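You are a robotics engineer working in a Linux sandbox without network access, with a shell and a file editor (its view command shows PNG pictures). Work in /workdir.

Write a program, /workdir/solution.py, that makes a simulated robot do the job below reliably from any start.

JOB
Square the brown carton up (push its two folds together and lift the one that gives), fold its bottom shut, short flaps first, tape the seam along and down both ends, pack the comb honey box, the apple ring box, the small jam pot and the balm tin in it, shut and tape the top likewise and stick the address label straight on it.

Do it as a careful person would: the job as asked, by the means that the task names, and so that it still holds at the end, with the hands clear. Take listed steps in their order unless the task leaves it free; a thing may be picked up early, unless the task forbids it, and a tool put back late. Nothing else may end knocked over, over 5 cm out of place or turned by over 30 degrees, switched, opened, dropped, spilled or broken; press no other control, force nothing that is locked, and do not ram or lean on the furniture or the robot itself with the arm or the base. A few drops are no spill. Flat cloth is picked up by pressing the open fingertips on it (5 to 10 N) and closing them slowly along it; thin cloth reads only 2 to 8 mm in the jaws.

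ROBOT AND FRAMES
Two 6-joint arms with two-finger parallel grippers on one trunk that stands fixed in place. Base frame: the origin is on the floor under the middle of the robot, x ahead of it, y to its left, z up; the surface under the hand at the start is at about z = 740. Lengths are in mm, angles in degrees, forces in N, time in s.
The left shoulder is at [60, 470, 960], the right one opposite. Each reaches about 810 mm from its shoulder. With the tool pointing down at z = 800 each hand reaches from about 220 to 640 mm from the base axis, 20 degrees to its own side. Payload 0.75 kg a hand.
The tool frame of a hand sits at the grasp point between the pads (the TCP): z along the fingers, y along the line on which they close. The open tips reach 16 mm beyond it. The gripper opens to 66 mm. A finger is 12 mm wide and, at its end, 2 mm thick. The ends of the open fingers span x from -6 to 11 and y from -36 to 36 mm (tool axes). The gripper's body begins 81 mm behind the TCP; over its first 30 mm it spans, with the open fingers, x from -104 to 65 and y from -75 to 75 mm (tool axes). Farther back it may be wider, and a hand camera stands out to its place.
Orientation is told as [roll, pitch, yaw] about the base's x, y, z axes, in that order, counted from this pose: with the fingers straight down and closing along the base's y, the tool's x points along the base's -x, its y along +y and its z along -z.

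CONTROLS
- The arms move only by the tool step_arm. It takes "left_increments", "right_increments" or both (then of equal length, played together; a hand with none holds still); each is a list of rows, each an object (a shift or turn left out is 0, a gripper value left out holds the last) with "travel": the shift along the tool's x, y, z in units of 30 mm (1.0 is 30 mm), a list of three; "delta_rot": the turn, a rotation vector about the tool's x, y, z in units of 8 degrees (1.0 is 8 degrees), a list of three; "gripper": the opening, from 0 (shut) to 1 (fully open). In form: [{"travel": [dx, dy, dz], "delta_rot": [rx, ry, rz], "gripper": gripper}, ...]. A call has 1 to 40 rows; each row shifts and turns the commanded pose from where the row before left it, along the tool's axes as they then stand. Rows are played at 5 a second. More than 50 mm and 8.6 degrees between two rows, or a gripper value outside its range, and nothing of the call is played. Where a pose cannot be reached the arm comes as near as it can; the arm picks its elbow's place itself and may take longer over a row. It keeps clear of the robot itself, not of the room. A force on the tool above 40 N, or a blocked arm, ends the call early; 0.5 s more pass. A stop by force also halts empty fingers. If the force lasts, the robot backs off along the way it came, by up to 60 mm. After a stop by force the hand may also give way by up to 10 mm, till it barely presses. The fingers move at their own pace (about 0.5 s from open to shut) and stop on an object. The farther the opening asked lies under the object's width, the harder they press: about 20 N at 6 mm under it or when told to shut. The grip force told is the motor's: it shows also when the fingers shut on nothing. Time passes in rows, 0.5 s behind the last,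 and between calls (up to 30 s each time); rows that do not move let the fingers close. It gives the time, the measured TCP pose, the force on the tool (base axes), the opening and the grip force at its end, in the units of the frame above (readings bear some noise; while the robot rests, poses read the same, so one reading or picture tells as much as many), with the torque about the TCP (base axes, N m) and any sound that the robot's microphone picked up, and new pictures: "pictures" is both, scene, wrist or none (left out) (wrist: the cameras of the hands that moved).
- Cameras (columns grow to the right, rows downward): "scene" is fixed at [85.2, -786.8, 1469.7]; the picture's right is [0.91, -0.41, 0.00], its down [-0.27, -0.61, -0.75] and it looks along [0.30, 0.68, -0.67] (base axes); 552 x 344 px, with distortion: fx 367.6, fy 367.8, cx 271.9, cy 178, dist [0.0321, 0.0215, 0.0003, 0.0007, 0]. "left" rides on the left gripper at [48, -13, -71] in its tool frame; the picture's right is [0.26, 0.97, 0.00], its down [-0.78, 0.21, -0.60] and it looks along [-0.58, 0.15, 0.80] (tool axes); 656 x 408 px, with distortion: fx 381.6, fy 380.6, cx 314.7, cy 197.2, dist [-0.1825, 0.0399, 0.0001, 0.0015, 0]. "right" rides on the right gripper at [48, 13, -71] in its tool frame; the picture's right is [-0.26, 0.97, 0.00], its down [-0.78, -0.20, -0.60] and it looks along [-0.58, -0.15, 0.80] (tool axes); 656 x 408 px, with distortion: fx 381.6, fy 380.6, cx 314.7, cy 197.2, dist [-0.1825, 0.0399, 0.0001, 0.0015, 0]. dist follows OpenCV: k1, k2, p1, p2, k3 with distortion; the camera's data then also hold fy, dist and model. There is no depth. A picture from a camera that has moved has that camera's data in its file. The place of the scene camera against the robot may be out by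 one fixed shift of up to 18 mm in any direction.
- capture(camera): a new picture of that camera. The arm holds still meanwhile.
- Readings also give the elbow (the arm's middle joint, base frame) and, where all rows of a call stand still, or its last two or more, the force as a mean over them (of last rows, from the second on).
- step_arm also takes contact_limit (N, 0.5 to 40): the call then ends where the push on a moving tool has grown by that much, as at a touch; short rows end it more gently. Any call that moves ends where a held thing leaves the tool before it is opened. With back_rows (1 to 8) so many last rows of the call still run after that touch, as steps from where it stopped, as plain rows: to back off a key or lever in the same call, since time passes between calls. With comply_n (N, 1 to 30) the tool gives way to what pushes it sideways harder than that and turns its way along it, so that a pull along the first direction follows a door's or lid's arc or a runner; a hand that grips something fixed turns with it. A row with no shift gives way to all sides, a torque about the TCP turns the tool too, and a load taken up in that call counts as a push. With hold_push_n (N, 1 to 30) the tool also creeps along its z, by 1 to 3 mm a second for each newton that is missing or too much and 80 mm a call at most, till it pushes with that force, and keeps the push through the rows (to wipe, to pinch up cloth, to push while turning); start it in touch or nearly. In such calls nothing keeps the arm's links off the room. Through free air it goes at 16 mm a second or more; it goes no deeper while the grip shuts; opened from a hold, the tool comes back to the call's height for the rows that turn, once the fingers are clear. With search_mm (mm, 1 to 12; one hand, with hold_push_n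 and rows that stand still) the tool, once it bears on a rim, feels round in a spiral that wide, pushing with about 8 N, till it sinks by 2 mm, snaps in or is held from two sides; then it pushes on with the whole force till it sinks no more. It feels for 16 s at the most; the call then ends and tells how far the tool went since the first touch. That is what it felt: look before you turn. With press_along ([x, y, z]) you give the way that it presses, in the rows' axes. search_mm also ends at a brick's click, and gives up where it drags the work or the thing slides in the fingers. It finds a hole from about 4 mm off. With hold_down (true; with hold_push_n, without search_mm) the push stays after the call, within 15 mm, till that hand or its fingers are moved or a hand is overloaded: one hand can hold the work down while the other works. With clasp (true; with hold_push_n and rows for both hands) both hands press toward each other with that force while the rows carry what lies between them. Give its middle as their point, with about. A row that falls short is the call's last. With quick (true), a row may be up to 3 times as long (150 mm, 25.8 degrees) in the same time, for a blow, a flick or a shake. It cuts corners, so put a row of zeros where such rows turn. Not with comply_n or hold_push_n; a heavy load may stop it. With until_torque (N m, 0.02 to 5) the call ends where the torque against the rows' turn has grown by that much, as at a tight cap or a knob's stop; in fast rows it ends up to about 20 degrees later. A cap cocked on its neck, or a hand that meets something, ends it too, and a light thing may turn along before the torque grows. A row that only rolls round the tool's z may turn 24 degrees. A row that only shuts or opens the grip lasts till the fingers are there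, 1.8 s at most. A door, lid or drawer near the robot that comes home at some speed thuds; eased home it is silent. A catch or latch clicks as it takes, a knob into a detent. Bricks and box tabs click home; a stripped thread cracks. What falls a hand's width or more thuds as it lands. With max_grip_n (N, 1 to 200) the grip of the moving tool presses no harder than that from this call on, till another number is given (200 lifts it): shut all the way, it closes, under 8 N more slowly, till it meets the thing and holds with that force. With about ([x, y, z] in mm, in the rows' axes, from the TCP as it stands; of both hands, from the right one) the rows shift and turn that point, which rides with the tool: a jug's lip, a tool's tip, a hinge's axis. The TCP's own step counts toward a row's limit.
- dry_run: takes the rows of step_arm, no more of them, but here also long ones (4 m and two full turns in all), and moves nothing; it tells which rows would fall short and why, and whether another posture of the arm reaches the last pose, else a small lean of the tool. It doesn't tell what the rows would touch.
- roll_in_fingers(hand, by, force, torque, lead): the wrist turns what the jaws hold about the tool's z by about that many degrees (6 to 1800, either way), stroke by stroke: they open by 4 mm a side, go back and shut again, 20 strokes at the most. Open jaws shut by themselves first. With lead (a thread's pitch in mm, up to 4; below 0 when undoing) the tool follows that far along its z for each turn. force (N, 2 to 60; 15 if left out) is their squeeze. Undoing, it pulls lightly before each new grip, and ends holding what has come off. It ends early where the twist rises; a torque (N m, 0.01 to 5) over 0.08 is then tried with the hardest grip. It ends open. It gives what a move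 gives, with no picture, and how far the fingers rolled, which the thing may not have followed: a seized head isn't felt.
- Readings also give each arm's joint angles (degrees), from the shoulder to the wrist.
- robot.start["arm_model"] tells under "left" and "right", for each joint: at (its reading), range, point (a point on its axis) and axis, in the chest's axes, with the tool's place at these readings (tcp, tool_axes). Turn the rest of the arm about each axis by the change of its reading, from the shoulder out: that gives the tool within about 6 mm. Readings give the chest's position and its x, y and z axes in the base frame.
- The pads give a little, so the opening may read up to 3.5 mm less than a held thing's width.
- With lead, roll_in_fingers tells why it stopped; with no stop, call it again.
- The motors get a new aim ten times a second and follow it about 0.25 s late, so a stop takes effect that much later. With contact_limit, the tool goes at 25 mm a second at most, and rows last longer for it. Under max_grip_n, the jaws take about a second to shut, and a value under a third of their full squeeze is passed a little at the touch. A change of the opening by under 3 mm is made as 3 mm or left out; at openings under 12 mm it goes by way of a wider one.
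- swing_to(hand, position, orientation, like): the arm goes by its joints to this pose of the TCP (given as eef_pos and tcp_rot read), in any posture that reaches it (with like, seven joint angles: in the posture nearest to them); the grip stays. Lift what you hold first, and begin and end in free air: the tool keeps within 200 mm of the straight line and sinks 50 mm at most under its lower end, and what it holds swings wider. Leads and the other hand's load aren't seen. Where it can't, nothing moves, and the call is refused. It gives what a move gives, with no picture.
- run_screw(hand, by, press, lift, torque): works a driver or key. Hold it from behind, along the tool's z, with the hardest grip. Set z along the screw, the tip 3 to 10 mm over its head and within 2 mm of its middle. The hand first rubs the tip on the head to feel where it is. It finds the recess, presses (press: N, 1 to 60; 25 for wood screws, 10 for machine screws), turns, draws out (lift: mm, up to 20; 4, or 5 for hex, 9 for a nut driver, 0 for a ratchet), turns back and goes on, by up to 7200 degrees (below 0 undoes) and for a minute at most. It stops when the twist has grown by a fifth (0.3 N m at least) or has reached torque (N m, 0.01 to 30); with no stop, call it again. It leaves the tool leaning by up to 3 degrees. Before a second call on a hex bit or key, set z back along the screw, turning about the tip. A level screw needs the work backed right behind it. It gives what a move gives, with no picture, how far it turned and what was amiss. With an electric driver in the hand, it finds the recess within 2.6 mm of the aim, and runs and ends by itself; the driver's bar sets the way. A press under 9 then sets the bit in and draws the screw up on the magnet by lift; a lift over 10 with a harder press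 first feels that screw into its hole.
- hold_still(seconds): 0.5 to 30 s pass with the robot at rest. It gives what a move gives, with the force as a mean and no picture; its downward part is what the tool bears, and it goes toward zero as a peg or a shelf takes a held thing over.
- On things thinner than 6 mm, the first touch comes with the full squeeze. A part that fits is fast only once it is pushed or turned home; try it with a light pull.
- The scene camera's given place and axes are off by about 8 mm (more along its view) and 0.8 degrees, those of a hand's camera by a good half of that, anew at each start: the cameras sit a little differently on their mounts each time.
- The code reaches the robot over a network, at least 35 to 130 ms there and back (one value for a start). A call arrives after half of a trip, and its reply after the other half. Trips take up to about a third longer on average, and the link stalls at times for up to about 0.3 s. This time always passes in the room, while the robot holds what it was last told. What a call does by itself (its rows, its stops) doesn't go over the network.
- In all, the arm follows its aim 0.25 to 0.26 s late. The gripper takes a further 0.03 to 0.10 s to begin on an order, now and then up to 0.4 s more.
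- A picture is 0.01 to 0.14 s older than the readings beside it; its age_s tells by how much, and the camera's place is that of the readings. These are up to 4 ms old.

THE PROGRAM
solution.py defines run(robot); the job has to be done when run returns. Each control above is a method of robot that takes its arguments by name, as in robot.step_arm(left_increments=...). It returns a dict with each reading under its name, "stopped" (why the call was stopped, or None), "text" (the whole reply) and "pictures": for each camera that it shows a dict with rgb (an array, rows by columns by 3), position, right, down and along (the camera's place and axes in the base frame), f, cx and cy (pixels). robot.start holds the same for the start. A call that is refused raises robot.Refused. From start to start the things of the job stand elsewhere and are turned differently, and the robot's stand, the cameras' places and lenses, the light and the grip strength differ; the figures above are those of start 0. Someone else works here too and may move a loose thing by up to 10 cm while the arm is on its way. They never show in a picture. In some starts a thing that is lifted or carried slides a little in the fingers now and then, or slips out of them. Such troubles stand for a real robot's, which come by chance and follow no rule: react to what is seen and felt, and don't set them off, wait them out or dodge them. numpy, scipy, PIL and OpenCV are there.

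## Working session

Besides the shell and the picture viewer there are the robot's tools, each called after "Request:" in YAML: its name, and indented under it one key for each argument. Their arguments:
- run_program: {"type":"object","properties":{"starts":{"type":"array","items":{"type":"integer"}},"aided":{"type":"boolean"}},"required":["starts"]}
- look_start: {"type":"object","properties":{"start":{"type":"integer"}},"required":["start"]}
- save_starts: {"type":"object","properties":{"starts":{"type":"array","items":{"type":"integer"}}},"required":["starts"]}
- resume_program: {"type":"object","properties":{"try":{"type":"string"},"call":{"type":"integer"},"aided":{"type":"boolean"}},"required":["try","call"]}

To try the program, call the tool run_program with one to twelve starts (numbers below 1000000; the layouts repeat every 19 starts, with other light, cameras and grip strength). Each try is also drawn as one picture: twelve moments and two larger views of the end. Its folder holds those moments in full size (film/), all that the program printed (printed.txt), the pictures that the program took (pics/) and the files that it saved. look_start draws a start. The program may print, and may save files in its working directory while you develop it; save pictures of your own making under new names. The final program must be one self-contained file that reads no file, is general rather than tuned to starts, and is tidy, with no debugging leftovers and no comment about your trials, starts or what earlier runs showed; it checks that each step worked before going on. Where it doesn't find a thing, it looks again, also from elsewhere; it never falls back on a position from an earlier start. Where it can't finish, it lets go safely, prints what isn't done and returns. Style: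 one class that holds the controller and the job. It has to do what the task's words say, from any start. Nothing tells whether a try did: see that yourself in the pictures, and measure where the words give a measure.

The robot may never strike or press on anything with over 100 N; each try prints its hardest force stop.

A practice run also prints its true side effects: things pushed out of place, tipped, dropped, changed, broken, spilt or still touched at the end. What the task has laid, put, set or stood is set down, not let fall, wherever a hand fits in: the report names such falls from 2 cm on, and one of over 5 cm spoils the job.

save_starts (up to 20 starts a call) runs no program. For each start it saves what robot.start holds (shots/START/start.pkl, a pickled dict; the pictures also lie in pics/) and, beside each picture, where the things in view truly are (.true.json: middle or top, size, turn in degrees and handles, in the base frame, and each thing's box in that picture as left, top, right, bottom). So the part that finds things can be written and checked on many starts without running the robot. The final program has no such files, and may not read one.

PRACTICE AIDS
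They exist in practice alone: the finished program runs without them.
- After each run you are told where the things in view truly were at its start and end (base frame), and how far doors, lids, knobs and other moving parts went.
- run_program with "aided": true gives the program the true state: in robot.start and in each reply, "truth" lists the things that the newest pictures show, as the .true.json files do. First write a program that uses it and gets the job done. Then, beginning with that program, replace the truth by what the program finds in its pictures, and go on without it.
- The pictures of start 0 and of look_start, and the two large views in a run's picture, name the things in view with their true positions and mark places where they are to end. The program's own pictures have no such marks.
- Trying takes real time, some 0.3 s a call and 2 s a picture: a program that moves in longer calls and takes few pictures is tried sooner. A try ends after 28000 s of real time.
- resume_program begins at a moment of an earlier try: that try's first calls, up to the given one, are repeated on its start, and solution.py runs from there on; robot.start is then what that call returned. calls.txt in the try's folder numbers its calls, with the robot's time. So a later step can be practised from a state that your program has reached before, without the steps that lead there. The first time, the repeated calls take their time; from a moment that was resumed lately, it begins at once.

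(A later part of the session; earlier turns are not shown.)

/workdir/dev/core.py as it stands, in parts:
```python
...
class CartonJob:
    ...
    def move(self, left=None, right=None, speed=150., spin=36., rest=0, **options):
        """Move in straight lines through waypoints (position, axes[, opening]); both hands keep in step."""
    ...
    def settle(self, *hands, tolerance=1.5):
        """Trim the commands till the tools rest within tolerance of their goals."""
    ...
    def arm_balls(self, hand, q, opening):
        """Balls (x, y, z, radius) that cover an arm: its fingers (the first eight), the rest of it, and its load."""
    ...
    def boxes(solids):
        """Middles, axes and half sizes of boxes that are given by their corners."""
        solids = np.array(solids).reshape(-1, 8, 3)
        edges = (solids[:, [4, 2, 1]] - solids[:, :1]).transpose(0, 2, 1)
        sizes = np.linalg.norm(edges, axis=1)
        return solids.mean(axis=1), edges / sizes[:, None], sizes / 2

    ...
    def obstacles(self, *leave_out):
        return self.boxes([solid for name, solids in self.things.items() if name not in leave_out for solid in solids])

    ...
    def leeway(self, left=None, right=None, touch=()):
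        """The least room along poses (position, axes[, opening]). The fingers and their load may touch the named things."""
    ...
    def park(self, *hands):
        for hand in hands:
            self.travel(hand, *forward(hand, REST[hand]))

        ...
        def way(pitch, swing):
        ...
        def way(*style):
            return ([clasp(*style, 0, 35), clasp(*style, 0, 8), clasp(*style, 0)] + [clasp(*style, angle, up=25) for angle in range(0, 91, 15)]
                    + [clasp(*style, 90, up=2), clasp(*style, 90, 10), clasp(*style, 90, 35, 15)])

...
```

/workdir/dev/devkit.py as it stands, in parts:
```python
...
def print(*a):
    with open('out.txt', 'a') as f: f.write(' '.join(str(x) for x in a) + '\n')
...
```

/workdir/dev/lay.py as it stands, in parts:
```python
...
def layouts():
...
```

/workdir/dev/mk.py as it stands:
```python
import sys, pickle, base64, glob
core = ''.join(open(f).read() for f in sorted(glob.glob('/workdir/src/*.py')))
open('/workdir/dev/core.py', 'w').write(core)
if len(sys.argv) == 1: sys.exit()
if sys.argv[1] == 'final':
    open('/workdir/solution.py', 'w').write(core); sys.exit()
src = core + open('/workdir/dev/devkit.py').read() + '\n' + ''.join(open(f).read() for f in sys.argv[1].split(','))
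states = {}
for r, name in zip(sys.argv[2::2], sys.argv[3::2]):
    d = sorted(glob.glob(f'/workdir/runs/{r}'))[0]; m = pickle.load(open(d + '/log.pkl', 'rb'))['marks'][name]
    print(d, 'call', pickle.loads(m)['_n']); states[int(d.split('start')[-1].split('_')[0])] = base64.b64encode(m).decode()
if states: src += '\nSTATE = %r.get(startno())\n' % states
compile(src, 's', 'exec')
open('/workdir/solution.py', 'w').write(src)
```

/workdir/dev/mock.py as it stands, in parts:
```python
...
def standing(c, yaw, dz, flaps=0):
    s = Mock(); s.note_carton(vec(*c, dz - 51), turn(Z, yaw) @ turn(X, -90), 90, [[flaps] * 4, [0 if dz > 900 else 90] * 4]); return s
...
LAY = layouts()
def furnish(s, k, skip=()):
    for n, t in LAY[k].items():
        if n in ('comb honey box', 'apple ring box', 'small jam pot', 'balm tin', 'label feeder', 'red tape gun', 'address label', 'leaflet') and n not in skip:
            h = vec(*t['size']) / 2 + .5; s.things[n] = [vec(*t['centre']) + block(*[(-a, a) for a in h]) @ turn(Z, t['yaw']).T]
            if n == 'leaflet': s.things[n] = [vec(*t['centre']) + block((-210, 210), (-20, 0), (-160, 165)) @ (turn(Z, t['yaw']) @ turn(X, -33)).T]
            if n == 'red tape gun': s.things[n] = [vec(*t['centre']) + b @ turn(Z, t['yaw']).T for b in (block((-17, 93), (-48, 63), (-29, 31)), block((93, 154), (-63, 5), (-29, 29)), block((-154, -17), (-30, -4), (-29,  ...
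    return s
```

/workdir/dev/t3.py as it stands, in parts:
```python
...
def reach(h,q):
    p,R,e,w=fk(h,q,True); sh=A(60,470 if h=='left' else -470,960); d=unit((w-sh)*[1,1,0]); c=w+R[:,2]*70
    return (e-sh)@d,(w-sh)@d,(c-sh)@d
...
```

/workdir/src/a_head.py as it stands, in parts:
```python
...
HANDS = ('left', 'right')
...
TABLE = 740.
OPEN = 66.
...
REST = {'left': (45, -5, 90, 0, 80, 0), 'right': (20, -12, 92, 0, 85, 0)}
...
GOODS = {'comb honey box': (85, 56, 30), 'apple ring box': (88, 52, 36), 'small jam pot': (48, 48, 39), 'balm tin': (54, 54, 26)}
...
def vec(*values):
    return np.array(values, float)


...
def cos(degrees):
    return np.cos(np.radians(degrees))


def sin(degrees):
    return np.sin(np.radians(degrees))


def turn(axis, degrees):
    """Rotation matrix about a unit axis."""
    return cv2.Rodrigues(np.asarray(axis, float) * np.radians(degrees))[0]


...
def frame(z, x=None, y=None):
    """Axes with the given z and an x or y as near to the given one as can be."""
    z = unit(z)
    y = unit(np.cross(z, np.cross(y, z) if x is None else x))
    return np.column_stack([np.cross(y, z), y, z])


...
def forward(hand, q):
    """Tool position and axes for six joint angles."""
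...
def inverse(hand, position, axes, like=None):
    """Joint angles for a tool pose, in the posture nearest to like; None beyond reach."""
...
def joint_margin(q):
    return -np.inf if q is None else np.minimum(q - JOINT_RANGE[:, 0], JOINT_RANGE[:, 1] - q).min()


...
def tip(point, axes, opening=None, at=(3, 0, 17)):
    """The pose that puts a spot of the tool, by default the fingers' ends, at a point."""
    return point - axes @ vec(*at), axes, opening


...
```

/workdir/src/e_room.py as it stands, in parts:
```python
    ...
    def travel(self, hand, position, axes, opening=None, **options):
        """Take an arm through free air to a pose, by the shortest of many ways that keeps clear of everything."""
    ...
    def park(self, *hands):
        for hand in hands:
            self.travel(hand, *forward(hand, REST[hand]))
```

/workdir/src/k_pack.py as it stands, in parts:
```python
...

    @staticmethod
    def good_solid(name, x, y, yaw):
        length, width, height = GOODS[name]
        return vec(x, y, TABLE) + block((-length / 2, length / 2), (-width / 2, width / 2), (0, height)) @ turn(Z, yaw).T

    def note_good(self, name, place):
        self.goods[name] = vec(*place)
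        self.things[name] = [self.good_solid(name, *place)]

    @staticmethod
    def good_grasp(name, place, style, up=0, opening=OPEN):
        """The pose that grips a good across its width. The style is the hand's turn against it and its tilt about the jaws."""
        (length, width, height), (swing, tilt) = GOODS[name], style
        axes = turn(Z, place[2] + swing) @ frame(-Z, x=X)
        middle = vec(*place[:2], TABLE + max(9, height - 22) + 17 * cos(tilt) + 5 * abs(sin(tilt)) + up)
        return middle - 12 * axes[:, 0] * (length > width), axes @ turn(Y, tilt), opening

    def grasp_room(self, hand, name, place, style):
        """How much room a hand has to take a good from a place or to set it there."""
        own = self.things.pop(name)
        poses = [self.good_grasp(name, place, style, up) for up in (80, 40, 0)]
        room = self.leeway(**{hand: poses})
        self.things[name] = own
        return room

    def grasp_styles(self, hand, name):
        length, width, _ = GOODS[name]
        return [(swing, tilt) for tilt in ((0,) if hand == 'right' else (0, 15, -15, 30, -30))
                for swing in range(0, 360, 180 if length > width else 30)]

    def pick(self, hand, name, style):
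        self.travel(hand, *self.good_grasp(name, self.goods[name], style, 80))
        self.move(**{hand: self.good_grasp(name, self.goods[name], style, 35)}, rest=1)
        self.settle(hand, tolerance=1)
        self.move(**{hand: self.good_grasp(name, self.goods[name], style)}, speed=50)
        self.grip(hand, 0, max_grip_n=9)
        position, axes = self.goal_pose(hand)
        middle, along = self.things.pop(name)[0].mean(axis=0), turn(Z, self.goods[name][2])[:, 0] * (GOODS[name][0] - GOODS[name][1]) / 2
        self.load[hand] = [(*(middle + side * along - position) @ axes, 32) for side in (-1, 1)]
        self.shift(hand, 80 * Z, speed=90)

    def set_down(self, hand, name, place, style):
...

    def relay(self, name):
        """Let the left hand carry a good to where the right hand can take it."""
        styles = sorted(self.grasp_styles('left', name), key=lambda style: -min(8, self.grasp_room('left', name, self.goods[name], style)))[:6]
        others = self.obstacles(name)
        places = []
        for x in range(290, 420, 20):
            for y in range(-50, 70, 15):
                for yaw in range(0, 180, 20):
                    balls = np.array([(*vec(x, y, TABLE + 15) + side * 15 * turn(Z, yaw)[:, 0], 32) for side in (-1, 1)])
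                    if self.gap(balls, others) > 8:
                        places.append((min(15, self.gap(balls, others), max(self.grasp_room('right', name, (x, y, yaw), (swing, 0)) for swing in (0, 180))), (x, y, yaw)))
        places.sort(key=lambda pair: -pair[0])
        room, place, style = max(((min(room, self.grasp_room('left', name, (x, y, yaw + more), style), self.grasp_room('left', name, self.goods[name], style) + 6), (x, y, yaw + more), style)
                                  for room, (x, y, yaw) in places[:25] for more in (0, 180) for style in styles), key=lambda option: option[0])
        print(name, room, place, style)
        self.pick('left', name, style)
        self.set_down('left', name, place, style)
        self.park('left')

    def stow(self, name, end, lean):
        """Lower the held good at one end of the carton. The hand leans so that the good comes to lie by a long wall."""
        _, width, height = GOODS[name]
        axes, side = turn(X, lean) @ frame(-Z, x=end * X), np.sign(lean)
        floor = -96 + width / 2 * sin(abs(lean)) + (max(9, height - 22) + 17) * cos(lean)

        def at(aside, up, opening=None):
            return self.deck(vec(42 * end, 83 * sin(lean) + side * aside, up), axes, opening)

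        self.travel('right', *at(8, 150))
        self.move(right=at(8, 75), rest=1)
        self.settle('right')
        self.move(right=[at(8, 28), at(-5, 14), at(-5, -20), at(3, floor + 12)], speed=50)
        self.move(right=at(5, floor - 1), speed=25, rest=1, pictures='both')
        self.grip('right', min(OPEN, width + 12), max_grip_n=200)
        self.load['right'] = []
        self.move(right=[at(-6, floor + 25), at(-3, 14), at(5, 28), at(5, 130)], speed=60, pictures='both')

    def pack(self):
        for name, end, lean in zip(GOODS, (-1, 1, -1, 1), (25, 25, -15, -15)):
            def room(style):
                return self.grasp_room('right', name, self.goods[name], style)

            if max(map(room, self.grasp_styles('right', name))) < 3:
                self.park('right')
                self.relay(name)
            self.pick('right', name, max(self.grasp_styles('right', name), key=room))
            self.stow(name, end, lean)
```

View /tmp/m.png

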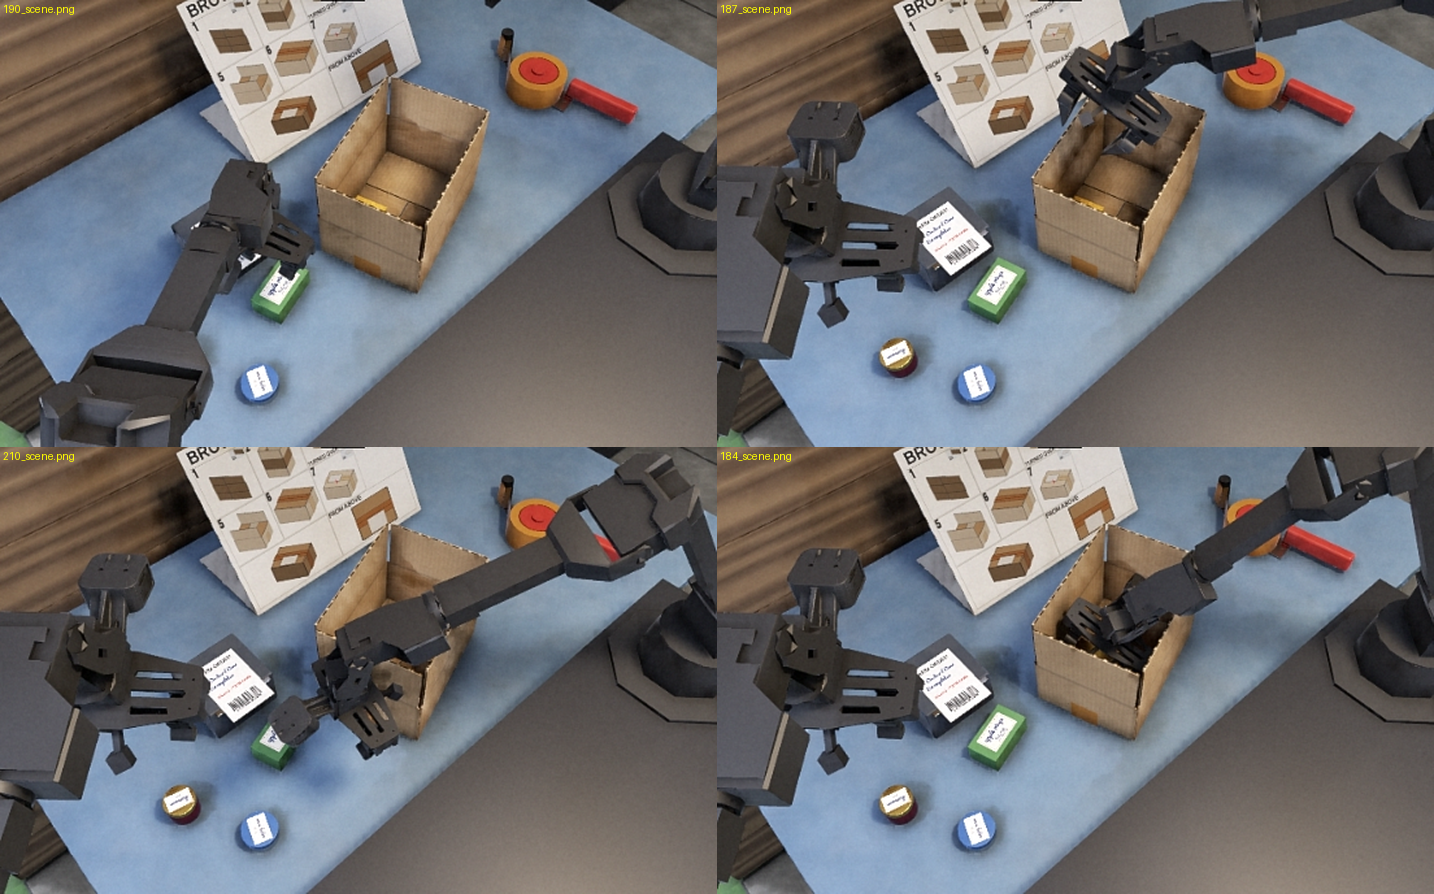

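```bash
cd /workdir/dev; cat lay.py mock.py fake.py lib.py; cat top.py | head -40
```

```text
from lib import *
import json, os
def layouts():
    out = {}
    for k in range(19):
        T = {}
        for f in glob.glob(f'/workdir/shots/{k}/**/*.true.json', recursive=True):
            j = json.load(open(f)); j = j if isinstance(j, list) else j.get('things', j)
            for t in j: T[t['name'].replace('brown carton ', '')] = t
        for d in glob.glob(f'/workdir/runs/009_start{k}') + glob.glob(f'/workdir/runs/03[678]_start{k}'):
            if os.path.exists(d + '/log.pkl'):
                L = pickle.load(open(d + '/log.pkl', 'rb'))['log']
                if L[1]['n'] == 1: T = {**L[min(10, len(L) - 1)]['T'], **T}
        out[k] = T
    return out
if __name__ == '__main__':
    ims = []
    for k, T in layouts().items():
        im = np.full((175, 290, 3), 255, np.uint8); P = lambda p: np.round(np.c_[(400 - p[:, 1]) / 4, (800 - p[:, 0]) / 4] * 8).astype(np.int32)
        def rect(c, sz, yaw, col):
            cv2.polylines(im, [P(vec(*c[:2]) + (np.array([[-1, -1], [1, -1], [1, 1], [-1, 1]]) * vec(*sz[:2]) / 2) @ turn(Z, yaw)[:2, :2].T)], True, col, 1, cv2.LINE_AA, 3)
        for y in (0,): cv2.line(im, (100, 0), (100, 175), (220, 220, 220))
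        cv2.line(im, (0, 162), (290, 162), (0, 0, 0)); cv2.line(im, (0, 100), (290, 100), (220, 220, 220))
        for n, t in T.items():
            if n == 'brown carton': rect(vec(*t['centre']) + turn(Z, t['yaw'])[:, 0] * 85, (410, 272), t['yaw'], (160, 100, 30)); rect(t['centre'], (240, 101), t['yaw'], (200, 170, 120))
            elif 'size' in t and 'centre' in t: rect(t['centre'], t['size'], t['yaw'], {'red': (255, 0, 0), 'lab': (0, 0, 0), 'lea': (128, 128, 128), 'add': (150, 150, 150)}.get(n[:3], (0, 120, 255)))
        cv2.putText(im, str(k), (3, 14), 0, .5, (0, 0, 0)); cv2.rectangle(im, (0, 0), (289, 174), (0, 0, 0)); ims.append(im)
    save(tile(ims, 5))
from lib import *
import traceback
class Mock(CartonJob):
    """records joint tracks, no robot"""
    def __init__(s):
        s.load = {h: [] for h in HANDS}; s.stand = s.boxes([block((-300, 150), (-620, 620), (700, 805)), block((-160, -40), (-60, 60), (800, 1800))]); s.in_hand = GUN_GRIP
        s.offset = {h: np.zeros(6) for h in HANDS}; s.goal = {h: vec(*REST[h]) for h in HANDS}; s.reading = {h + '_grip_width': 66 for h in HANDS}; s.things = {}; s.rec = []; s.tag = ''; s.jump = True
    def read_joints(s, h): return s.goal[h]
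    def settle(s, *a, **k): pass
    def mark(s, n): pass
    def travel(s, h, p, R, opening=None, **k):
        if not s.jump: return super().travel(h, p, R, opening, **k)
        q = inverse(h, p, R)
        if joint_margin(q) < 0: raise RuntimeError(f'{h} cannot reach {p.round()}')
        return s.play({h: [(q, opening)]})
    def play(s, tracks, **k):
        line = next((f.lineno for f in traceback.extract_stack()[::-1] if f.name not in ('play', 'move', 'move_both', 'travel', 'shift', 'grip', 'move_joints')), 0)
        for step in zip(*tracks.values()):
            for h, (q, o) in zip(tracks, step):
                s.goal[h] = q
                if o is not None: s.reading[h + '_grip_width'] = o
            s.rec.append((line, dict(s.goal), {h: s.opening(h) for h in HANDS}, list(tracks), {h: list(s.load[h]) for h in HANDS}, dict(s.things)))
        return True
    def worst(s, every=2):
        W = {}; keep = s.load
        for line, Q, O, moved, load, things in s.rec[::every]:
            s.load = load; B = {h: s.arm_balls(h, Q[h], O[h]) for h in HANDS}; a, b = B.values()
            v = {'apart': (np.linalg.norm(a[:, None, :3] - b[None, :, :3], axis=2) - a[:, 3:] - b[:, 3]).min() - 20}
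            for h in moved:
                q = Q[h]; c = h[0]; v.update({c + 'lim': joint_margin(q) - 3, c + 'q3': q[2] - 22, c + 'q5': q[4] - 10, c + 'stand': s.gap(B[h], s.stand) - 38, c + 'table': (B[h][8:21, 2] - B[h][8:21, 3]).min() - TABLE - 5})
                for n, so in things.items():
                    if n != 'carton': v[c + n[:9]] = s.gap(B[h], s.boxes(so))
            for k, x in v.items():
                if k not in W or x < W[k][0]: W[k] = (x, line)
        s.load = keep; s.rec = []
        return ' '.join(f'{k}={x:.0f}@{l}' for k, (x, l) in sorted(W.items(), key=lambda i: i[1][0]) if x < 15)
    def attempt(s, f, *a):
        try: f(*a); return s.worst()
        except RuntimeError as e:
            s.rec = []; return 'FAIL ' + str(e) + ' @' + str([f.lineno for f in traceback.extract_tb(e.__traceback__)][1:3])
def standing(c, yaw, dz, flaps=0):
    s = Mock(); s.note_carton(vec(*c, dz - 51), turn(Z, yaw) @ turn(X, -90), 90, [[flaps] * 4, [0 if dz > 900 else 90] * 4]); return s
from lay import layouts
LAY = layouts()
def furnish(s, k, skip=()):
    for n, t in LAY[k].items():
        if n in ('comb honey box', 'apple ring box', 'small jam pot', 'balm tin', 'label feeder', 'red tape gun', 'address label', 'leaflet') and n not in skip:
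            h = vec(*t['size']) / 2 + .5; s.things[n] = [vec(*t['centre']) + block(*[(-a, a) for a in h]) @ turn(Z, t['yaw']).T]
            if n == 'leaflet': s.things[n] = [vec(*t['centre']) + block((-210, 210), (-20, 0), (-160, 165)) @ (turn(Z, t['yaw']) @ turn(X, -33)).T]
            if n == 'red tape gun': s.things[n] = [vec(*t['centre']) + b @ turn(Z, t['yaw']).T for b in (block((-17, 93), (-48, 63), (-29, 31)), block((93, 154), (-63, 5), (-29, 29)), block((-154, -17), (-30, -4), (-29, 20)))]
    return s
"""kinematic dry run of solution.py: python3 fake.py runglob call"""
import sys, os, pickle, glob, numpy as np, cv2, runpy, shutil
from core import *
d = sorted(glob.glob('/workdir/runs/' + sys.argv[1]))[0]; D = pickle.load(open(d + '/log.pkl', 'rb')); L = [l for l in D['log'] if l['n'] == int(sys.argv[2])][0]
k = d.split('start')[-1]; w = f'/tmp/fake_start{k}'; shutil.rmtree(w, ignore_errors=True); os.makedirs(w); os.chdir(w)
pics = {x['args'][0]: x['args'][1] for x in pickle.load(open('/workdir/runs/011_start24/log.pkl', 'rb'))['shots']}
for x in D['shots']:
    if x['n'] <= L['n'] or x['args'][0] not in pics: pics[x['args'][0]] = x['args'][1]
class Robot:
    class Refused(Exception): pass
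    def __init__(s):
        s.r = dict(L['rep']); s.r['pictures'] = pics; s.r['text'] = ''; s.r['stopped'] = None; s.start = dict(s.r)
        s.P = {h: (vec(*s.r[h + '_eef_pos']), Rotation.from_euler('xyz', s.r[h + '_tcp_rot'], degrees=True).as_matrix() @ TOOL_DOWN) for h in HANDS}
        if 'aim' in L: s.P = dict(L['aim'])
    def out(s):
        for h in HANDS:
            q = inverse(h, *s.P[h], vec(*s.r[h + '_joint angles'])[[0, 1, 3, 4, 5, 6]]); q = q - CartonJob.lead(SimpleNamespace(in_hand=None), h, q, 0); p, R = forward(h, q)
            s.r[h + '_eef_pos'] = p.tolist(); s.r[h + '_tcp_rot'] = Rotation.from_matrix(R @ TOOL_DOWN).as_euler('xyz', degrees=True).tolist(); s.r[h + '_joint angles'] = list(np.insert(q, 2, 0))
        return dict(s.r)
    def step_arm(s, **kw):
        for h in HANDS:
            for row in kw.get(h + '_increments', []):
                p, R = s.P[h]; s.P[h] = p + R @ vec(*row['travel']) * 30, R @ turn(vec(*row.get('delta_rot', (0, 0, 0))), 8)
                if 'gripper' in row: s.r[h + '_grip_width'] = row['gripper'] * 66
        s.r['clock'] += .5 + .2 * max(len(kw.get(h + '_increments', [])) for h in HANDS); return s.out()
    def swing_to(s, hand, position, orientation, like=None):
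        s.P[hand] = vec(*position), Rotation.from_euler('xyz', orientation, degrees=True).as_matrix() @ TOOL_DOWN; return s.out()
    def __getattr__(s, n): return lambda **kw: s.out()
runpy.run_path('/workdir/solution.py')['run'](Robot())
print(''.join(l[:200] for l in open('out.txt') if not l.startswith('#') or '-v' in sys.argv))
from core import *
import pickle, glob, sys, time
np.set_printoptions(precision=1, suppress=True, linewidth=220)
def rundir(r): return sorted(glob.glob(f'/workdir/runs/{r}'))[-1]
def load(r): return pickle.load(open(rundir(r) + '/log.pkl', 'rb'))
def RPY(*a): return Rotation.from_euler('xyz', a, degrees=True).as_matrix() @ TOOL_DOWN
def offline(r, mark=None, calibrated=True, ns=None):
    D = load(r); s = CartonJob.__new__(CartonJob); s.mount = D['mount']; s.balance = D.get('balance') or {h: np.ones(3) for h in HANDS + ('scene',)}
    if mark: s.__dict__.update(pickle.loads(D['marks'][mark]))
    s.offset = D['offset'] if calibrated else {h: np.zeros(6) for h in HANDS}
    s.mount_error = D['mount_error'] if calibrated else {h: np.zeros(6) for h in HANDS + ('scene',)}
    shots = []
    for x in D['shots']:
        if ns is not None and x['n'] not in ns: continue
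        if 'args' not in x:
            x['args'] = (x['name'], dict(rgb=x['rgb'], f=x['focal'][0], fy=x['focal'][1], cx=x['middle'][0], cy=x['middle'][1], dist=x['dist'], position=x['given'][0], right=x['given'][1][:, 0], down=x['given'][1][:, 1], along=x['given'][1][:, 2]), x['joints'], x['openings'])
        sh = s.develop(*x['args']); sh.n = x['n']; sh.T = x['T']; shots.append(sh)
    return s, shots, D
def save(im, f='m'): cv2.imwrite(f'/workdir/v/{f}.png', np.clip(im, 0, 255).astype(np.uint8)[..., ::-1] if im.ndim == 3 else np.clip(im, 0, 255).astype(np.uint8))
def tile(ims, cols, scale=1.):
    ims = [cv2.resize(i, None, fx=scale, fy=scale, interpolation=cv2.INTER_AREA if scale < 1 else cv2.INTER_CUBIC) for i in ims]
    H = max(i.shape[0] for i in ims); W = max(i.shape[1] for i in ims); o = np.zeros((H * -(-len(ims) // cols), W * cols, 3), np.uint8)
    for j, i in enumerate(ims): o[j // cols * H:j // cols * H + i.shape[0], j % cols * W:j % cols * W + i.shape[1]] = i if i.ndim == 3 else i[..., None]
    return o
def rq(rep, h):
    r = vec(*rep[h + '_joint angles'])[[0, 1, 3, 4, 5, 6]]; return inverse(h, vec(*rep[h + '_eef_pos']), RPY(*rep[h + '_tcp_rot']), r)
def draw(s, sh, solids, col=(255, 0, 255)):
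    im = sh.rgb.clip(0, 255).astype(np.uint8).copy()
    if hasattr(sh, 'seen'): im[~sh.seen] //= 2
    for so in solids:
        cs, _ = cv2.findContours(s.outline(sh, [so]), cv2.RETR_EXTERNAL, cv2.CHAIN_APPROX_SIMPLE); cv2.drawContours(im, cs, -1, col, 1)
    cv2.putText(im, f'{sh.n} {sh.name}', (5, 20), 0, .7, (255, 255, 0), 2); return im
from lib import *
def mosaic(s, shots):
    xs, ys = np.arange(900, 50, -4.), np.arange(600, -1000, -4.); grid = np.stack(np.meshgrid(xs, ys, [TABLE], indexing='ij'), axis=-1)[:, :, 0]
    acc = 0; wt = 1e-12
    for sh in shots:
        px = s.project(sh, grid); w = s.sample(sh.seen, px) * ((grid - sh.eye) @ sh.axes[:, 2] > 50) * ((sh.eye[2] - TABLE) / np.linalg.norm(grid - sh.eye, axis=2)) ** 12
        acc = acc + w[..., None] * s.sample(sh.rgb, px); wt = wt + w
    im = np.ascontiguousarray((acc / wt[..., None]).clip(0, 255).astype(np.uint8))
    for x in (200, 400, 600): cv2.line(im, (0, (900 - x) // 4), (399, (900 - x) // 4), (255, 255, 255), 1)
    cv2.line(im, (150, 0), (150, 212), (255, 255, 255)); return im
if __name__ == '__main__':
    ims = []
    for k in (0, 1, 2, 3, 4, 6, 7, 8, 9):
        s, shots, D = offline(f'009_start{k}'); s.calibrate(shots); im = mosaic(s, shots); cv2.putText(im, str(k), (3, 14), 0, .5, (255, 255, 0)); ims.append(im)
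    save(tile(ims, 3))
```

```bash
cd /workdir/dev; python3 lay.py; python3 - <<'E'
from lay import *
for k,T in layouts().items():
    f=lambda n:(f"({T[n]['centre'][0]:.0f},{T[n]['centre'][1]:.0f},{T[n]['yaw']:.0f})" if n in T else '-')
    print(k,*[f(n) for n in ['brown carton',*GOODS,'address label','label feeder','red tape gun','leaflet']])
E
```

```text
0 (358,-195,-90) (294,-3,-97) (444,189,153) (253,130,-90) (337,169,-168) (503,50,-90) (529,50,-90) (392,-626,10) -
1 (384,-203,-56) (293,64,-79) (407,52,-104) (423,242,70) (315,192,165) (541,137,-61) (564,150,-61) (485,-576,9) -
2 (347,-190,-105) (372,44,-25) (443,258,139) (284,171,-126) (526,-35,-96) (503,100,-90) (529,100,-90) (372,-594,0) (690,-326,-94)
3 (294,-265,-94) (256,-34,-109) (384,16,-4) (450,108,-10) (256,122,-121) (530,12,-90) (556,12,-90) (402,-678,12) (686,-302,-96)
4 (353,-30,-80) (284,190,-106) (388,170,-43) (535,312,150) (410,352,-178) (568,189,-88) (594,190,-88) (418,-436,15) (726,-243,-85)
5 (358,-145,-90) (253,70,-87) (380,79,174) (292,238,8) (435,207,-171) (503,100,-90) (529,100,-90) (392,-576,10) (737,-250,-90)
6 (360,-194,-96) (378,58,-106) (258,269,93) (231,-19,-93) (225,62,27) (506,46,-61) (529,58,-61) (415,-664,1) (678,-307,-94)
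7 (470,-139,-98) (339,100,-120) (471,123,76) (416,277,4) (597,286,-86) (659,148,-121) (681,134,-121) (529,-510,0) -
8 (375,-170,-70) (359,90,-89) (442,56,-71) (336,205,107) (434,209,89) (570,88,-68) (594,98,-68) (511,-505,5) -
9 (358,-145,-90) (360,163,179) (274,66,-8) (397,267,163) (474,223,88) (503,100,-90) (529,100,-90) (392,-576,10) -
10 (446,-108,-95) (247,149,-67) (388,98,-163) (265,49,26) (372,335,168) (523,155,-78) (548,161,-78) (374,-497,5) -
11 (331,-119,-93) (267,84,-123) (427,95,-17) (333,320,168) (305,187,92) (467,247,-83) (493,250,-83) (380,-512,-6) -
12 (303,-156,-94) (311,61,-167) (408,187,83) (246,231,-7) (557,188,94) (563,55,-92) (589,54,-92) (360,-529,10) (688,-284,-105)
13 (358,-45,-90) (356,192,-37) (335,368,-105) (264,253,-7) (489,321,-103) (503,200,-90) (529,200,-90) (392,-476,10) -
14 (321,-221,-62) (276,1,-122) (246,182,151) (367,118,-156) (451,234,2) (490,75,-86) (516,76,-86) (354,-590,14) (727,-230,-94)
15 (408,-195,-90) (303,20,-87) (431,-2,57) (301,192,-91) (433,98,64) (553,50,-90) - - -
16 (313,-171,-65) (233,55,-85) (361,55,-58) (253,255,-74) (235,157,151) (525,159,-89) (551,160,-89) - (658,-254,-92)
17 (316,-241,-61) (268,29,-77) (372,75,63) (285,141,-8) (500,156,-61) (514,23,-109) (539,15,-109) - (704,-297,-92)
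18 (358,-195,-90) (299,5,-4) (407,37,-71) (415,214,76) (308,152,162) (503,50,-90) (529,50,-90) (392,-626,10) (737,-300,-90)
```

View /workdir/v/m.png

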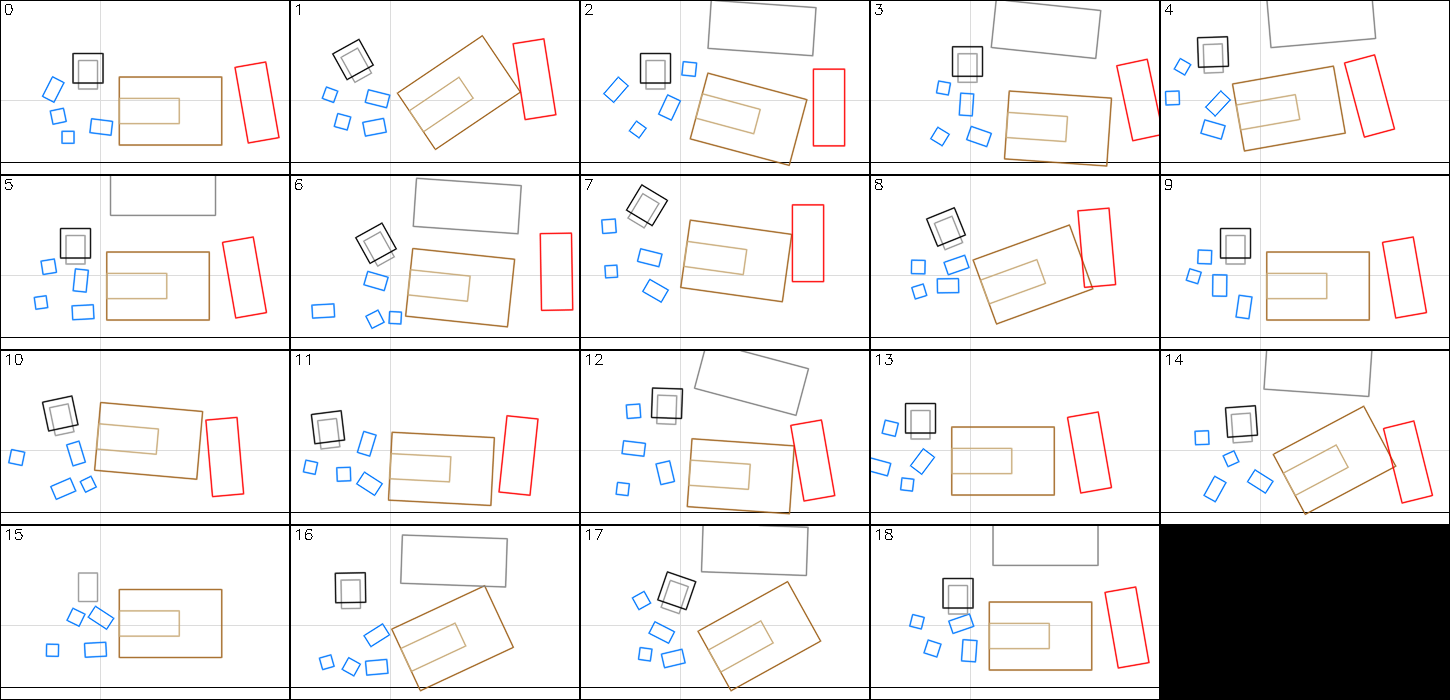

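```bash
cd /workdir; python3 - <<'E'
import re
p='src/k_pack.py'; s=open(p).read()
a=s.index('    @staticmethod\n    def good_grasp'); b=s.index('    def pick(')
s=s[:a]+'''    @staticmethod
    def good_grasp(name, place, style, up=0, opening=OPEN):
        """The pose that grips a good across its width. The style is the hand's turn, its tilt about the jaws and its shift along the good."""
        height, (swing, tilt, slide) = GOODS[name][2], style
        axes = turn(Z, place[2] + swing) @ frame(-Z, x=X)
        middle = vec(*place[:2], TABLE + max(9, height - 22) + 17 * cos(tilt) + 5 * abs(sin(tilt)) + up)
        return middle + slide * axes[:, 0], axes @ turn(Y, tilt), opening

    def grasp_room(self, hand, name, place, style):
        """How much room a hand has to take a good from a place or to set it there."""
        own = self.things.pop(name)
        room = self.leeway(**{hand: [self.good_grasp(name, place, style, up) for up in (80, 45, 20, 0)]})
        self.things[name] = own
        return room

    @staticmethod
    def grasp_styles(hand, name):
        boxy = GOODS[name][0] > GOODS[name][1]
        tilts, slides = ((0,), (-12,)) if hand == 'right' else ((0, 15, -15, 30, -30), (-3, -18, 12, -32, 26))
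        return [(swing, tilt, slide) for swing in range(0, 360, 180 if boxy else 20) for tilt in tilts for slide in (slides if boxy else (0,))]

    def free_places(self, name, xs, ys):
        """Places on the table for a good, each with its distance from the other things."""
        others, half = self.obstacles(name), (GOODS[name][0] - GOODS[name][1]) / 2
        places = [(x, y, yaw) for x in xs for y in ys for yaw in (range(0, 180, 20) if half else [0])]
        gaps = [self.gap(np.array([(*vec(x, y, TABLE + 15) + side * half * turn(Z, yaw)[:, 0], 34 if half else 28) for side in (-1, 1)]), others)
                for x, y, yaw in places]
        return [(gap, place) for gap, place in zip(gaps, places) if gap > 6]

    def plan_carry(self, name, places):
        """The roomiest way for the left hand to carry a good to one of the rated places: room, place and style."""
        picks = [(min(10, self.grasp_room('left', name, self.goods[name], style)) - abs(style[1]) / 30 - abs(style[2] + 3) / 8, style)
                 for style in self.grasp_styles('left', name)]
        spins = range(0, 360, 180 if GOODS[name][0] > GOODS[name][1] else 45)
        best = -np.inf, None, None
        for pick_room, style in sorted(picks, reverse=True)[:8]:
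            for rating, (x, y, yaw) in sorted(places, reverse=True)[:20]:
                for spin in spins:
                    if min(pick_room, rating) > best[0]:
                        room = min(pick_room, rating, self.grasp_room('left', name, (x, y, yaw + spin), style))
                        best = max(best, (room, (x, y, yaw + spin), style), key=lambda plan: plan[0])
        return best

    def plan_relay(self, name):
        """How the left hand can bring a good within the right hand's reach."""
        styles = self.grasp_styles('right', name)
        return self.plan_carry(name, [(min(gap, max(self.grasp_room('right', name, place, style) for style in styles)), place)
                                      for gap, place in self.free_places(name, range(295, 420, 20), range(-45, 70, 15))])

    def plan_aside(self, name):
        """How the left hand can put a good out of the way."""
        return self.plan_carry(name, [(gap / 4, place) for gap, place in self.free_places(name, range(310, 500, 30), range(150, 400, 30))])

'''+s[b:]
a=s.index('    def relay('); b=s.index('    def stow(')
s=s[:a]+'''    def carry(self, name, plan):
        room, place, style = plan
        if room < -2:
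            raise RuntimeError(f'there is no room to move the {name}')
        self.pick('left', name, style)
        self.set_down('left', name, place, style)

    def relay(self, name):
        """Bring a good within the right hand's reach, after putting aside the goods that are in the way."""
        plan = self.plan_relay(name)
        others = sorted(set(self.goods) - {name}, key=lambda other: np.linalg.norm((self.goods[other] - self.goods[name])[:2]) if plan[1] else self.goods[other][1])
        for other in others:
            if plan[0] > 3:
                break
            solids = self.things.pop(other)
            better = self.plan_relay(name)
            self.things[other] = solids
            if better[0] > plan[0] + 1:
                self.carry(other, self.plan_aside(other))
                plan = self.plan_relay(name)
        self.carry(name, plan)
        self.park('left')

'''+s[b:]
s=s.replace("            self.stow(name, end, lean)","            self.stow(name, end, lean)\n            del self.goods[name]")
open(p,'w').write(s)
E
cd dev; python3 mk.py; cat > t30.py <<'E'
from mock import *
from multiprocessing import Pool
def one(k):
    s=furnish(standing((385,-205),-70,844),k); s.goods={}; s.in_hand=None; out=[]
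    for n in GOODS: t=LAY[k][n]; s.note_good(n,(*t['centre'][:2],t['yaw']))
    c=s.carry
    def carry(n,p): out.append(f"{n[-7:]} {p[0]:.0f} {p[1]}{p[2]}".replace(', ',',')); c(n,p)
    s.carry=carry; t=time.time()
    try: s.pack()
    except RuntimeError as e: out.append('FAIL '+str(e))
    return f'{k} {time.time()-t:.0f}s '+' | '.join(out)
for l in Pool(2).map(one,range(19)): print(l)
E
OMP_NUM_THREADS=1 python3 t30.py
```

```text
0 4s ing box 10 (295,-15,340)(0,0,-3) | jam pot 10 (295,-15,0)(320,0,0) | alm tin 10 (295,-15,0)(340,0,0)
1 4s ing box 10 (295,-15,160)(180,0,-3) | jam pot 10 (295,-15,0)(340,0,0) | alm tin 10 (295,-15,0)(340,0,0)
2 5s ney box 10 (295,-15,160)(180,0,-3) | ing box 10 (295,-15,340)(0,0,-3) | jam pot 10 (295,-15,0)(340,0,0) | alm tin -2 (295,-15,135)(60,30,0) | FAIL there is no room to move the balm tin
3 3s jam pot 10 (295,-15,45)(300,0,0) | alm tin 10 (295,-15,0)(340,0,0)
4 5s ney box 8 (295,-15,160)(180,0,-18) | ing box 10 (295,-15,160)(180,0,-3) | jam pot 10 (295,-15,0)(340,0,0) | alm tin 10 (295,-15,0)(340,0,0)
5 6s ney box 2 (295,-15,140)(180,15,-3) | ing box 10 (295,-15,160)(180,0,-3) | jam pot 10 (295,-15,0)(340,0,0) | alm tin 10 (295,-15,0)(340,0,0)
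6 3s ney box 8 (335,-15,140)(0,-15,12) | ing box 7 (315,-15,60)(180,0,-3) | alm tin 9 (295,-15,90)(340,-15,0)
7 5s ney box 10 (295,-15,160)(180,0,-3) | ing box 10 (295,-15,160)(180,0,-3) | jam pot 10 (295,-15,45)(300,0,0) | alm tin 9 (295,-15,90)(320,-15,0)
8 4s ney box 6 (295,-15,340)(180,0,26) | ing box 10 (295,-15,340)(0,0,-3) | jam pot 10 (295,-15,0)(340,0,0) | alm tin 10 (295,-15,0)(340,0,0)
9 3s ney box 10 (295,-30,80)(180,0,-3) | jam pot 10 (295,-15,0)(340,0,0) | alm tin 10 (295,-15,0)(340,0,0)
10 3s ney box 7 (335,-15,140)(180,30,-18) | ing box 10 (335,-15,80)(180,0,-3) | alm tin 10 (295,-15,0)(340,0,0)
11 3s ing box 10 (295,-15,160)(180,0,-3) | jam pot 10 (295,-15,0)(340,0,0) | alm tin 10 (295,-15,0)(340,0,0)
12 3s ing box 10 (295,-15,160)(180,0,-3) | jam pot 10 (295,-15,0)(340,0,0) | alm tin 9 (295,-15,90)(340,-15,0)
13 4s ney box 10 (295,-15,160)(180,0,-3) | ing box 10 (295,-15,160)(180,0,-3) | jam pot 10 (295,-15,0)(340,0,0) | alm tin 10 (295,-15,0)(340,0,0)
14 3s ing box 10 (295,-15,340)(0,0,-3) | jam pot 10 (295,-15,0)(340,0,0) | alm tin 10 (295,-15,45)(300,0,0)
15 3s ing box 3 (295,-15,140)(180,15,-3) | jam pot 10 (295,-15,0)(340,0,0) | alm tin 10 (295,-15,0)(320,0,0)
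16 2s ney box -18 (295,-15,160)(180,15,-3) | FAIL there is no room to move the comb honey box
17 3s ing box 10 (295,-15,160)(180,0,-3) | jam pot 10 (295,-15,0)(340,0,0) | alm tin 10 (295,-15,0)(340,0,0)
18 3s ing box -10 (295,-15,300)(0,30,-32) | FAIL there is no room to move the apple ring box
```

```bash
cd /workdir; python3 - <<'E'
p='src/k_pack.py'; s=open(p).read()
a=s.index('    def free_places('); b=s.index('    def plan_carry(')
s=s[:a]+'''    def good_gap(self, name, place):
        """How far a good at this place would be from the other things."""
        half = (GOODS[name][0] - GOODS[name][1]) / 2
        balls = [(*vec(*place[:2], TABLE + 15) + side * half * turn(Z, place[2])[:, 0], 34 if half else 28) for side in (-1, 1)]
        return self.gap(np.array(balls), self.obstacles(name))

    def free_places(self, name, xs, ys):
        """Places on the table for a good, each with its distance from the other things."""
        places = [(x, y, yaw) for x in xs for y in ys for yaw in range(0, 180, 20 if GOODS[name][0] > GOODS[name][1] else 180)]
        return [(gap, place) for gap, place in ((self.good_gap(name, place), place) for place in places) if gap > 6]

'''+s[b:]
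a=s.index('    def relay('); b=s.index('    def stow(')
s=s[:a]+'''    def drag_good(self, name):
        """Slide a good that no hand can grip to a roomier place, with the finger ends pressed on its top."""
        start, top = self.goods[name], TABLE + GOODS[name][2]
        least = min(3, self.good_gap(name, start) - 1)
        ends = [start + turn(Z, heading) @ X * far for heading in range(0, 360, 30) for far in (35, 60, 90)]
        ends = [end for end in ends if end[0] > min(start[0], 290) and all(self.good_gap(name, place) > least for place in np.linspace(start, end, 6))]

        def way(end, swing, tilt):
            axes = turn(Z, swing) @ frame(-Z, x=X) @ turn(Y, tilt)
            return [tip(vec(*place[:2], top + up), axes, 16) for place, up in ((start, 70), (start, 12), (start, -6), (end, -6), (end, 70))]

        def gain(end):
            room = max(self.grasp_room(hand, name, end, style) for hand in HANDS for style in self.grasp_styles(hand, name))
            return min(room, 12) - np.linalg.norm(end - start) / 40

        end = max(ends, key=gain, default=start)
        own = self.things.pop(name)
        room, hand, poses = max(((self.leeway(**{hand: way(end, swing, tilt)}) - abs(tilt) / 3, hand, way(end, swing, tilt)) for hand in HANDS
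                                 for swing in range(0, 360, 20) for tilt in (0, 9, -9)), key=lambda option: option[0])
        self.things[name] = own
        if ends and room > 0:
            self.park(HANDS[hand == 'left'])
            self.travel(hand, *poses[0])
            self.move(**{hand: poses[1]}, rest=1)
            self.settle(hand)
            self.move(**{hand: poses[2:4]}, speed=35, rest=1)
            self.note_good(name, end)
            self.move(**{hand: poses[4]})

    def relay(self, name):
        """Bring a good within the right hand's reach, after putting aside the goods that are in the way."""
        plan = self.plan_relay(name)
        if plan[0] < 3:
            self.drag_good(name)
            plan = self.plan_relay(name)
        for other in set(self.goods) - {name}:
            if plan[0] < 3:
                solids = self.things.pop(other)
                better = self.plan_relay(name)
                self.things[other] = solids
                if better[0] > plan[0] + 1:
                    self.carry(other, self.plan_aside(other))
                    plan = self.plan_relay(name)
        self.park('right')
        self.carry(name, plan)
        self.park('left')

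'''+s[b:]
s=s.replace("                self.park('right')\n                self.relay(name)","                self.relay(name)").replace("(0, 15, -15, 30, -30), (-3","(0, 12, -12, 24, -24, 36, -36), (-3")
s=s.replace("        for hand in hands:\n            self.travel(hand, *forward(hand, REST[hand]))","XX")
open(p,'w').write(s)
p='src/e_room.py'; s=open(p).read()
s=s.replace("            self.travel(hand, *forward(hand, REST[hand]))","            if np.abs(self.goal[hand] + self.offset[hand] - REST[hand]).max() > 3:\n                self.travel(hand, *forward(hand, REST[hand]))")
open(p,'w').write(s)
E
cd dev; python3 mk.py; sed -i 's/^    s.carry=carry;/    d=s.drag_good\n    def drag(n): a=s.goods[n].copy(); d(n); out.append(f"drag {s.goods[n]-a}")\n    s.drag_good=drag; s.carry=carry;/; s/range(19)):/eval(sys.argv[1])):/' t30.py; OMP_NUM_THREADS=1 python3 t30.py 2,5,15,16,18
```

```text
2 8s ney box 10 (295,-15,160)(180,0,-3) | ing box 10 (295,-15,340)(0,0,-3) | jam pot 10 (295,-15,0)(340,0,0) | drag [0. 0. 0.] | alm tin -4 (295,-15,135)(260,-36,0) | FAIL there is no room to move the balm tin
5 6s drag [17.5 30.3  0. ] | ney box 10 (295,-15,160)(180,0,-3) | ing box 10 (295,-15,160)(180,0,-3) | jam pot 10 (295,-15,0)(340,0,0) | alm tin 10 (295,-15,0)(340,0,0)
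15 5s drag [-30.3  17.5   0. ] | ing box 10 (295,-15,160)(180,0,-3) | jam pot 10 (295,-15,0)(340,0,0) | alm tin 10 (295,-15,0)(320,0,0)
16 5s drag [35.  0.  0.] | ney box 8 (295,-15,160)(180,0,-18) | ing box 10 (295,-15,160)(180,0,-3) | jam pot 10 (295,-15,45)(300,0,0) | alm tin 9 (295,-15,180)(240,-12,0)
18 7s drag [ 0. 35.  0.] | ing box 6 (295,-15,340)(180,-12,26) | jam pot 10 (295,-15,0)(340,0,0) | alm tin 10 (295,-15,0)(340,0,0)
```

```bash
cd /workdir/dev; cat >> mock.py <<'E'
def why(s, h, p):
    q = inverse(h, *p[:2])
    if q is None: return 'far'
    b = s.arm_balls(h, q, p[2] if len(p) > 2 and p[2] is not None else 66)
    v = dict(lim=joint_margin(q) - 3, q3=q[2] - 22, q5=q[4] - 10, stand=s.gap(b, s.stand) - 38, table=(b[8:21, 2] - b[8:21, 3]).min() - TABLE - 5)
    for k, so in s.things.items():
        g = [s.gap(x[None], s.boxes(so)) for x in b]; v[f'{k[:9]}#{np.argmin(g)}'] = min(g)
    return ' '.join(f'{k}={x:.0f}' for k, x in sorted(v.items(), key=lambda i: i[1]) if x < 15)
E
cat > t31.py <<'E'
from mock import *
k=2;s=furnish(standing((385,-205),-70,844),k,list(GOODS)); n='balm tin'; P=(526,-35,0)
for h in HANDS:
  for tilt in (12,24,36,48,-12,-24,-36,-48):
    r,sw=max((s.leeway(**{h:[s.good_grasp(n,P,(sw,tilt,0),up) for up in (80,45,20,0)]}),sw) for sw in range(0,360,10))
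    if r>-100: print(h,tilt,round(r),sw,[why(s,h,s.good_grasp(n,P,(sw,tilt,0),up)) for up in (80,0)])
E
python3 t31.py
```

```text
left 36 -1 340 ['carton#9=-0 lim=7', 'label fee#3=-1 lim=-0 carton#9=-0 address l#8=13']
left 48 -11 350 ['carton#9=-11 lim=8', 'carton#9=-11 label fee#8=-10 lim=-1 table=2 address l#8=8']
left -36 -3 160 ['carton#8=-0 lim=7', 'label fee#7=-3 lim=-0 carton#8=-0 address l#9=13']
left -48 -11 170 ['carton#8=-11 lim=8', 'carton#8=-11 label fee#9=-10 lim=-1 address l#9=8']
right 12 -4 60 ['carton#12=-4 q3=-1 lim=1', 'carton#12=-4 lim=-2 q3=8']
right 24 2 90 ['lim=8 carton#8=13', 'carton#16=2 lim=2']
right 36 -8 340 ['carton#9=-0 lim=3 q3=11', 'carton#17=-8 lim=-4 label fee#3=-1 q3=12 address l#8=13']
right 48 -11 350 ['carton#9=-11 lim=12', 'carton#17=-11 label fee#8=-10 table=2 lim=3 address l#8=8']
right -12 -1 220 ['q3=3 lim=3', 'lim=-1 carton#16=5 q3=10']
right -24 3 250 ['carton#9=11 lim=15', 'carton#16=3 lim=8']
right -36 -8 160 ['carton#8=-0 lim=3 q3=11', 'carton#17=-8 lim=-4 label fee#7=-3 q3=12 address l#9=13']
right -48 -11 170 ['carton#8=-11 lim=12', 'carton#17=-11 label fee#9=-10 lim=3 address l#9=8']
```

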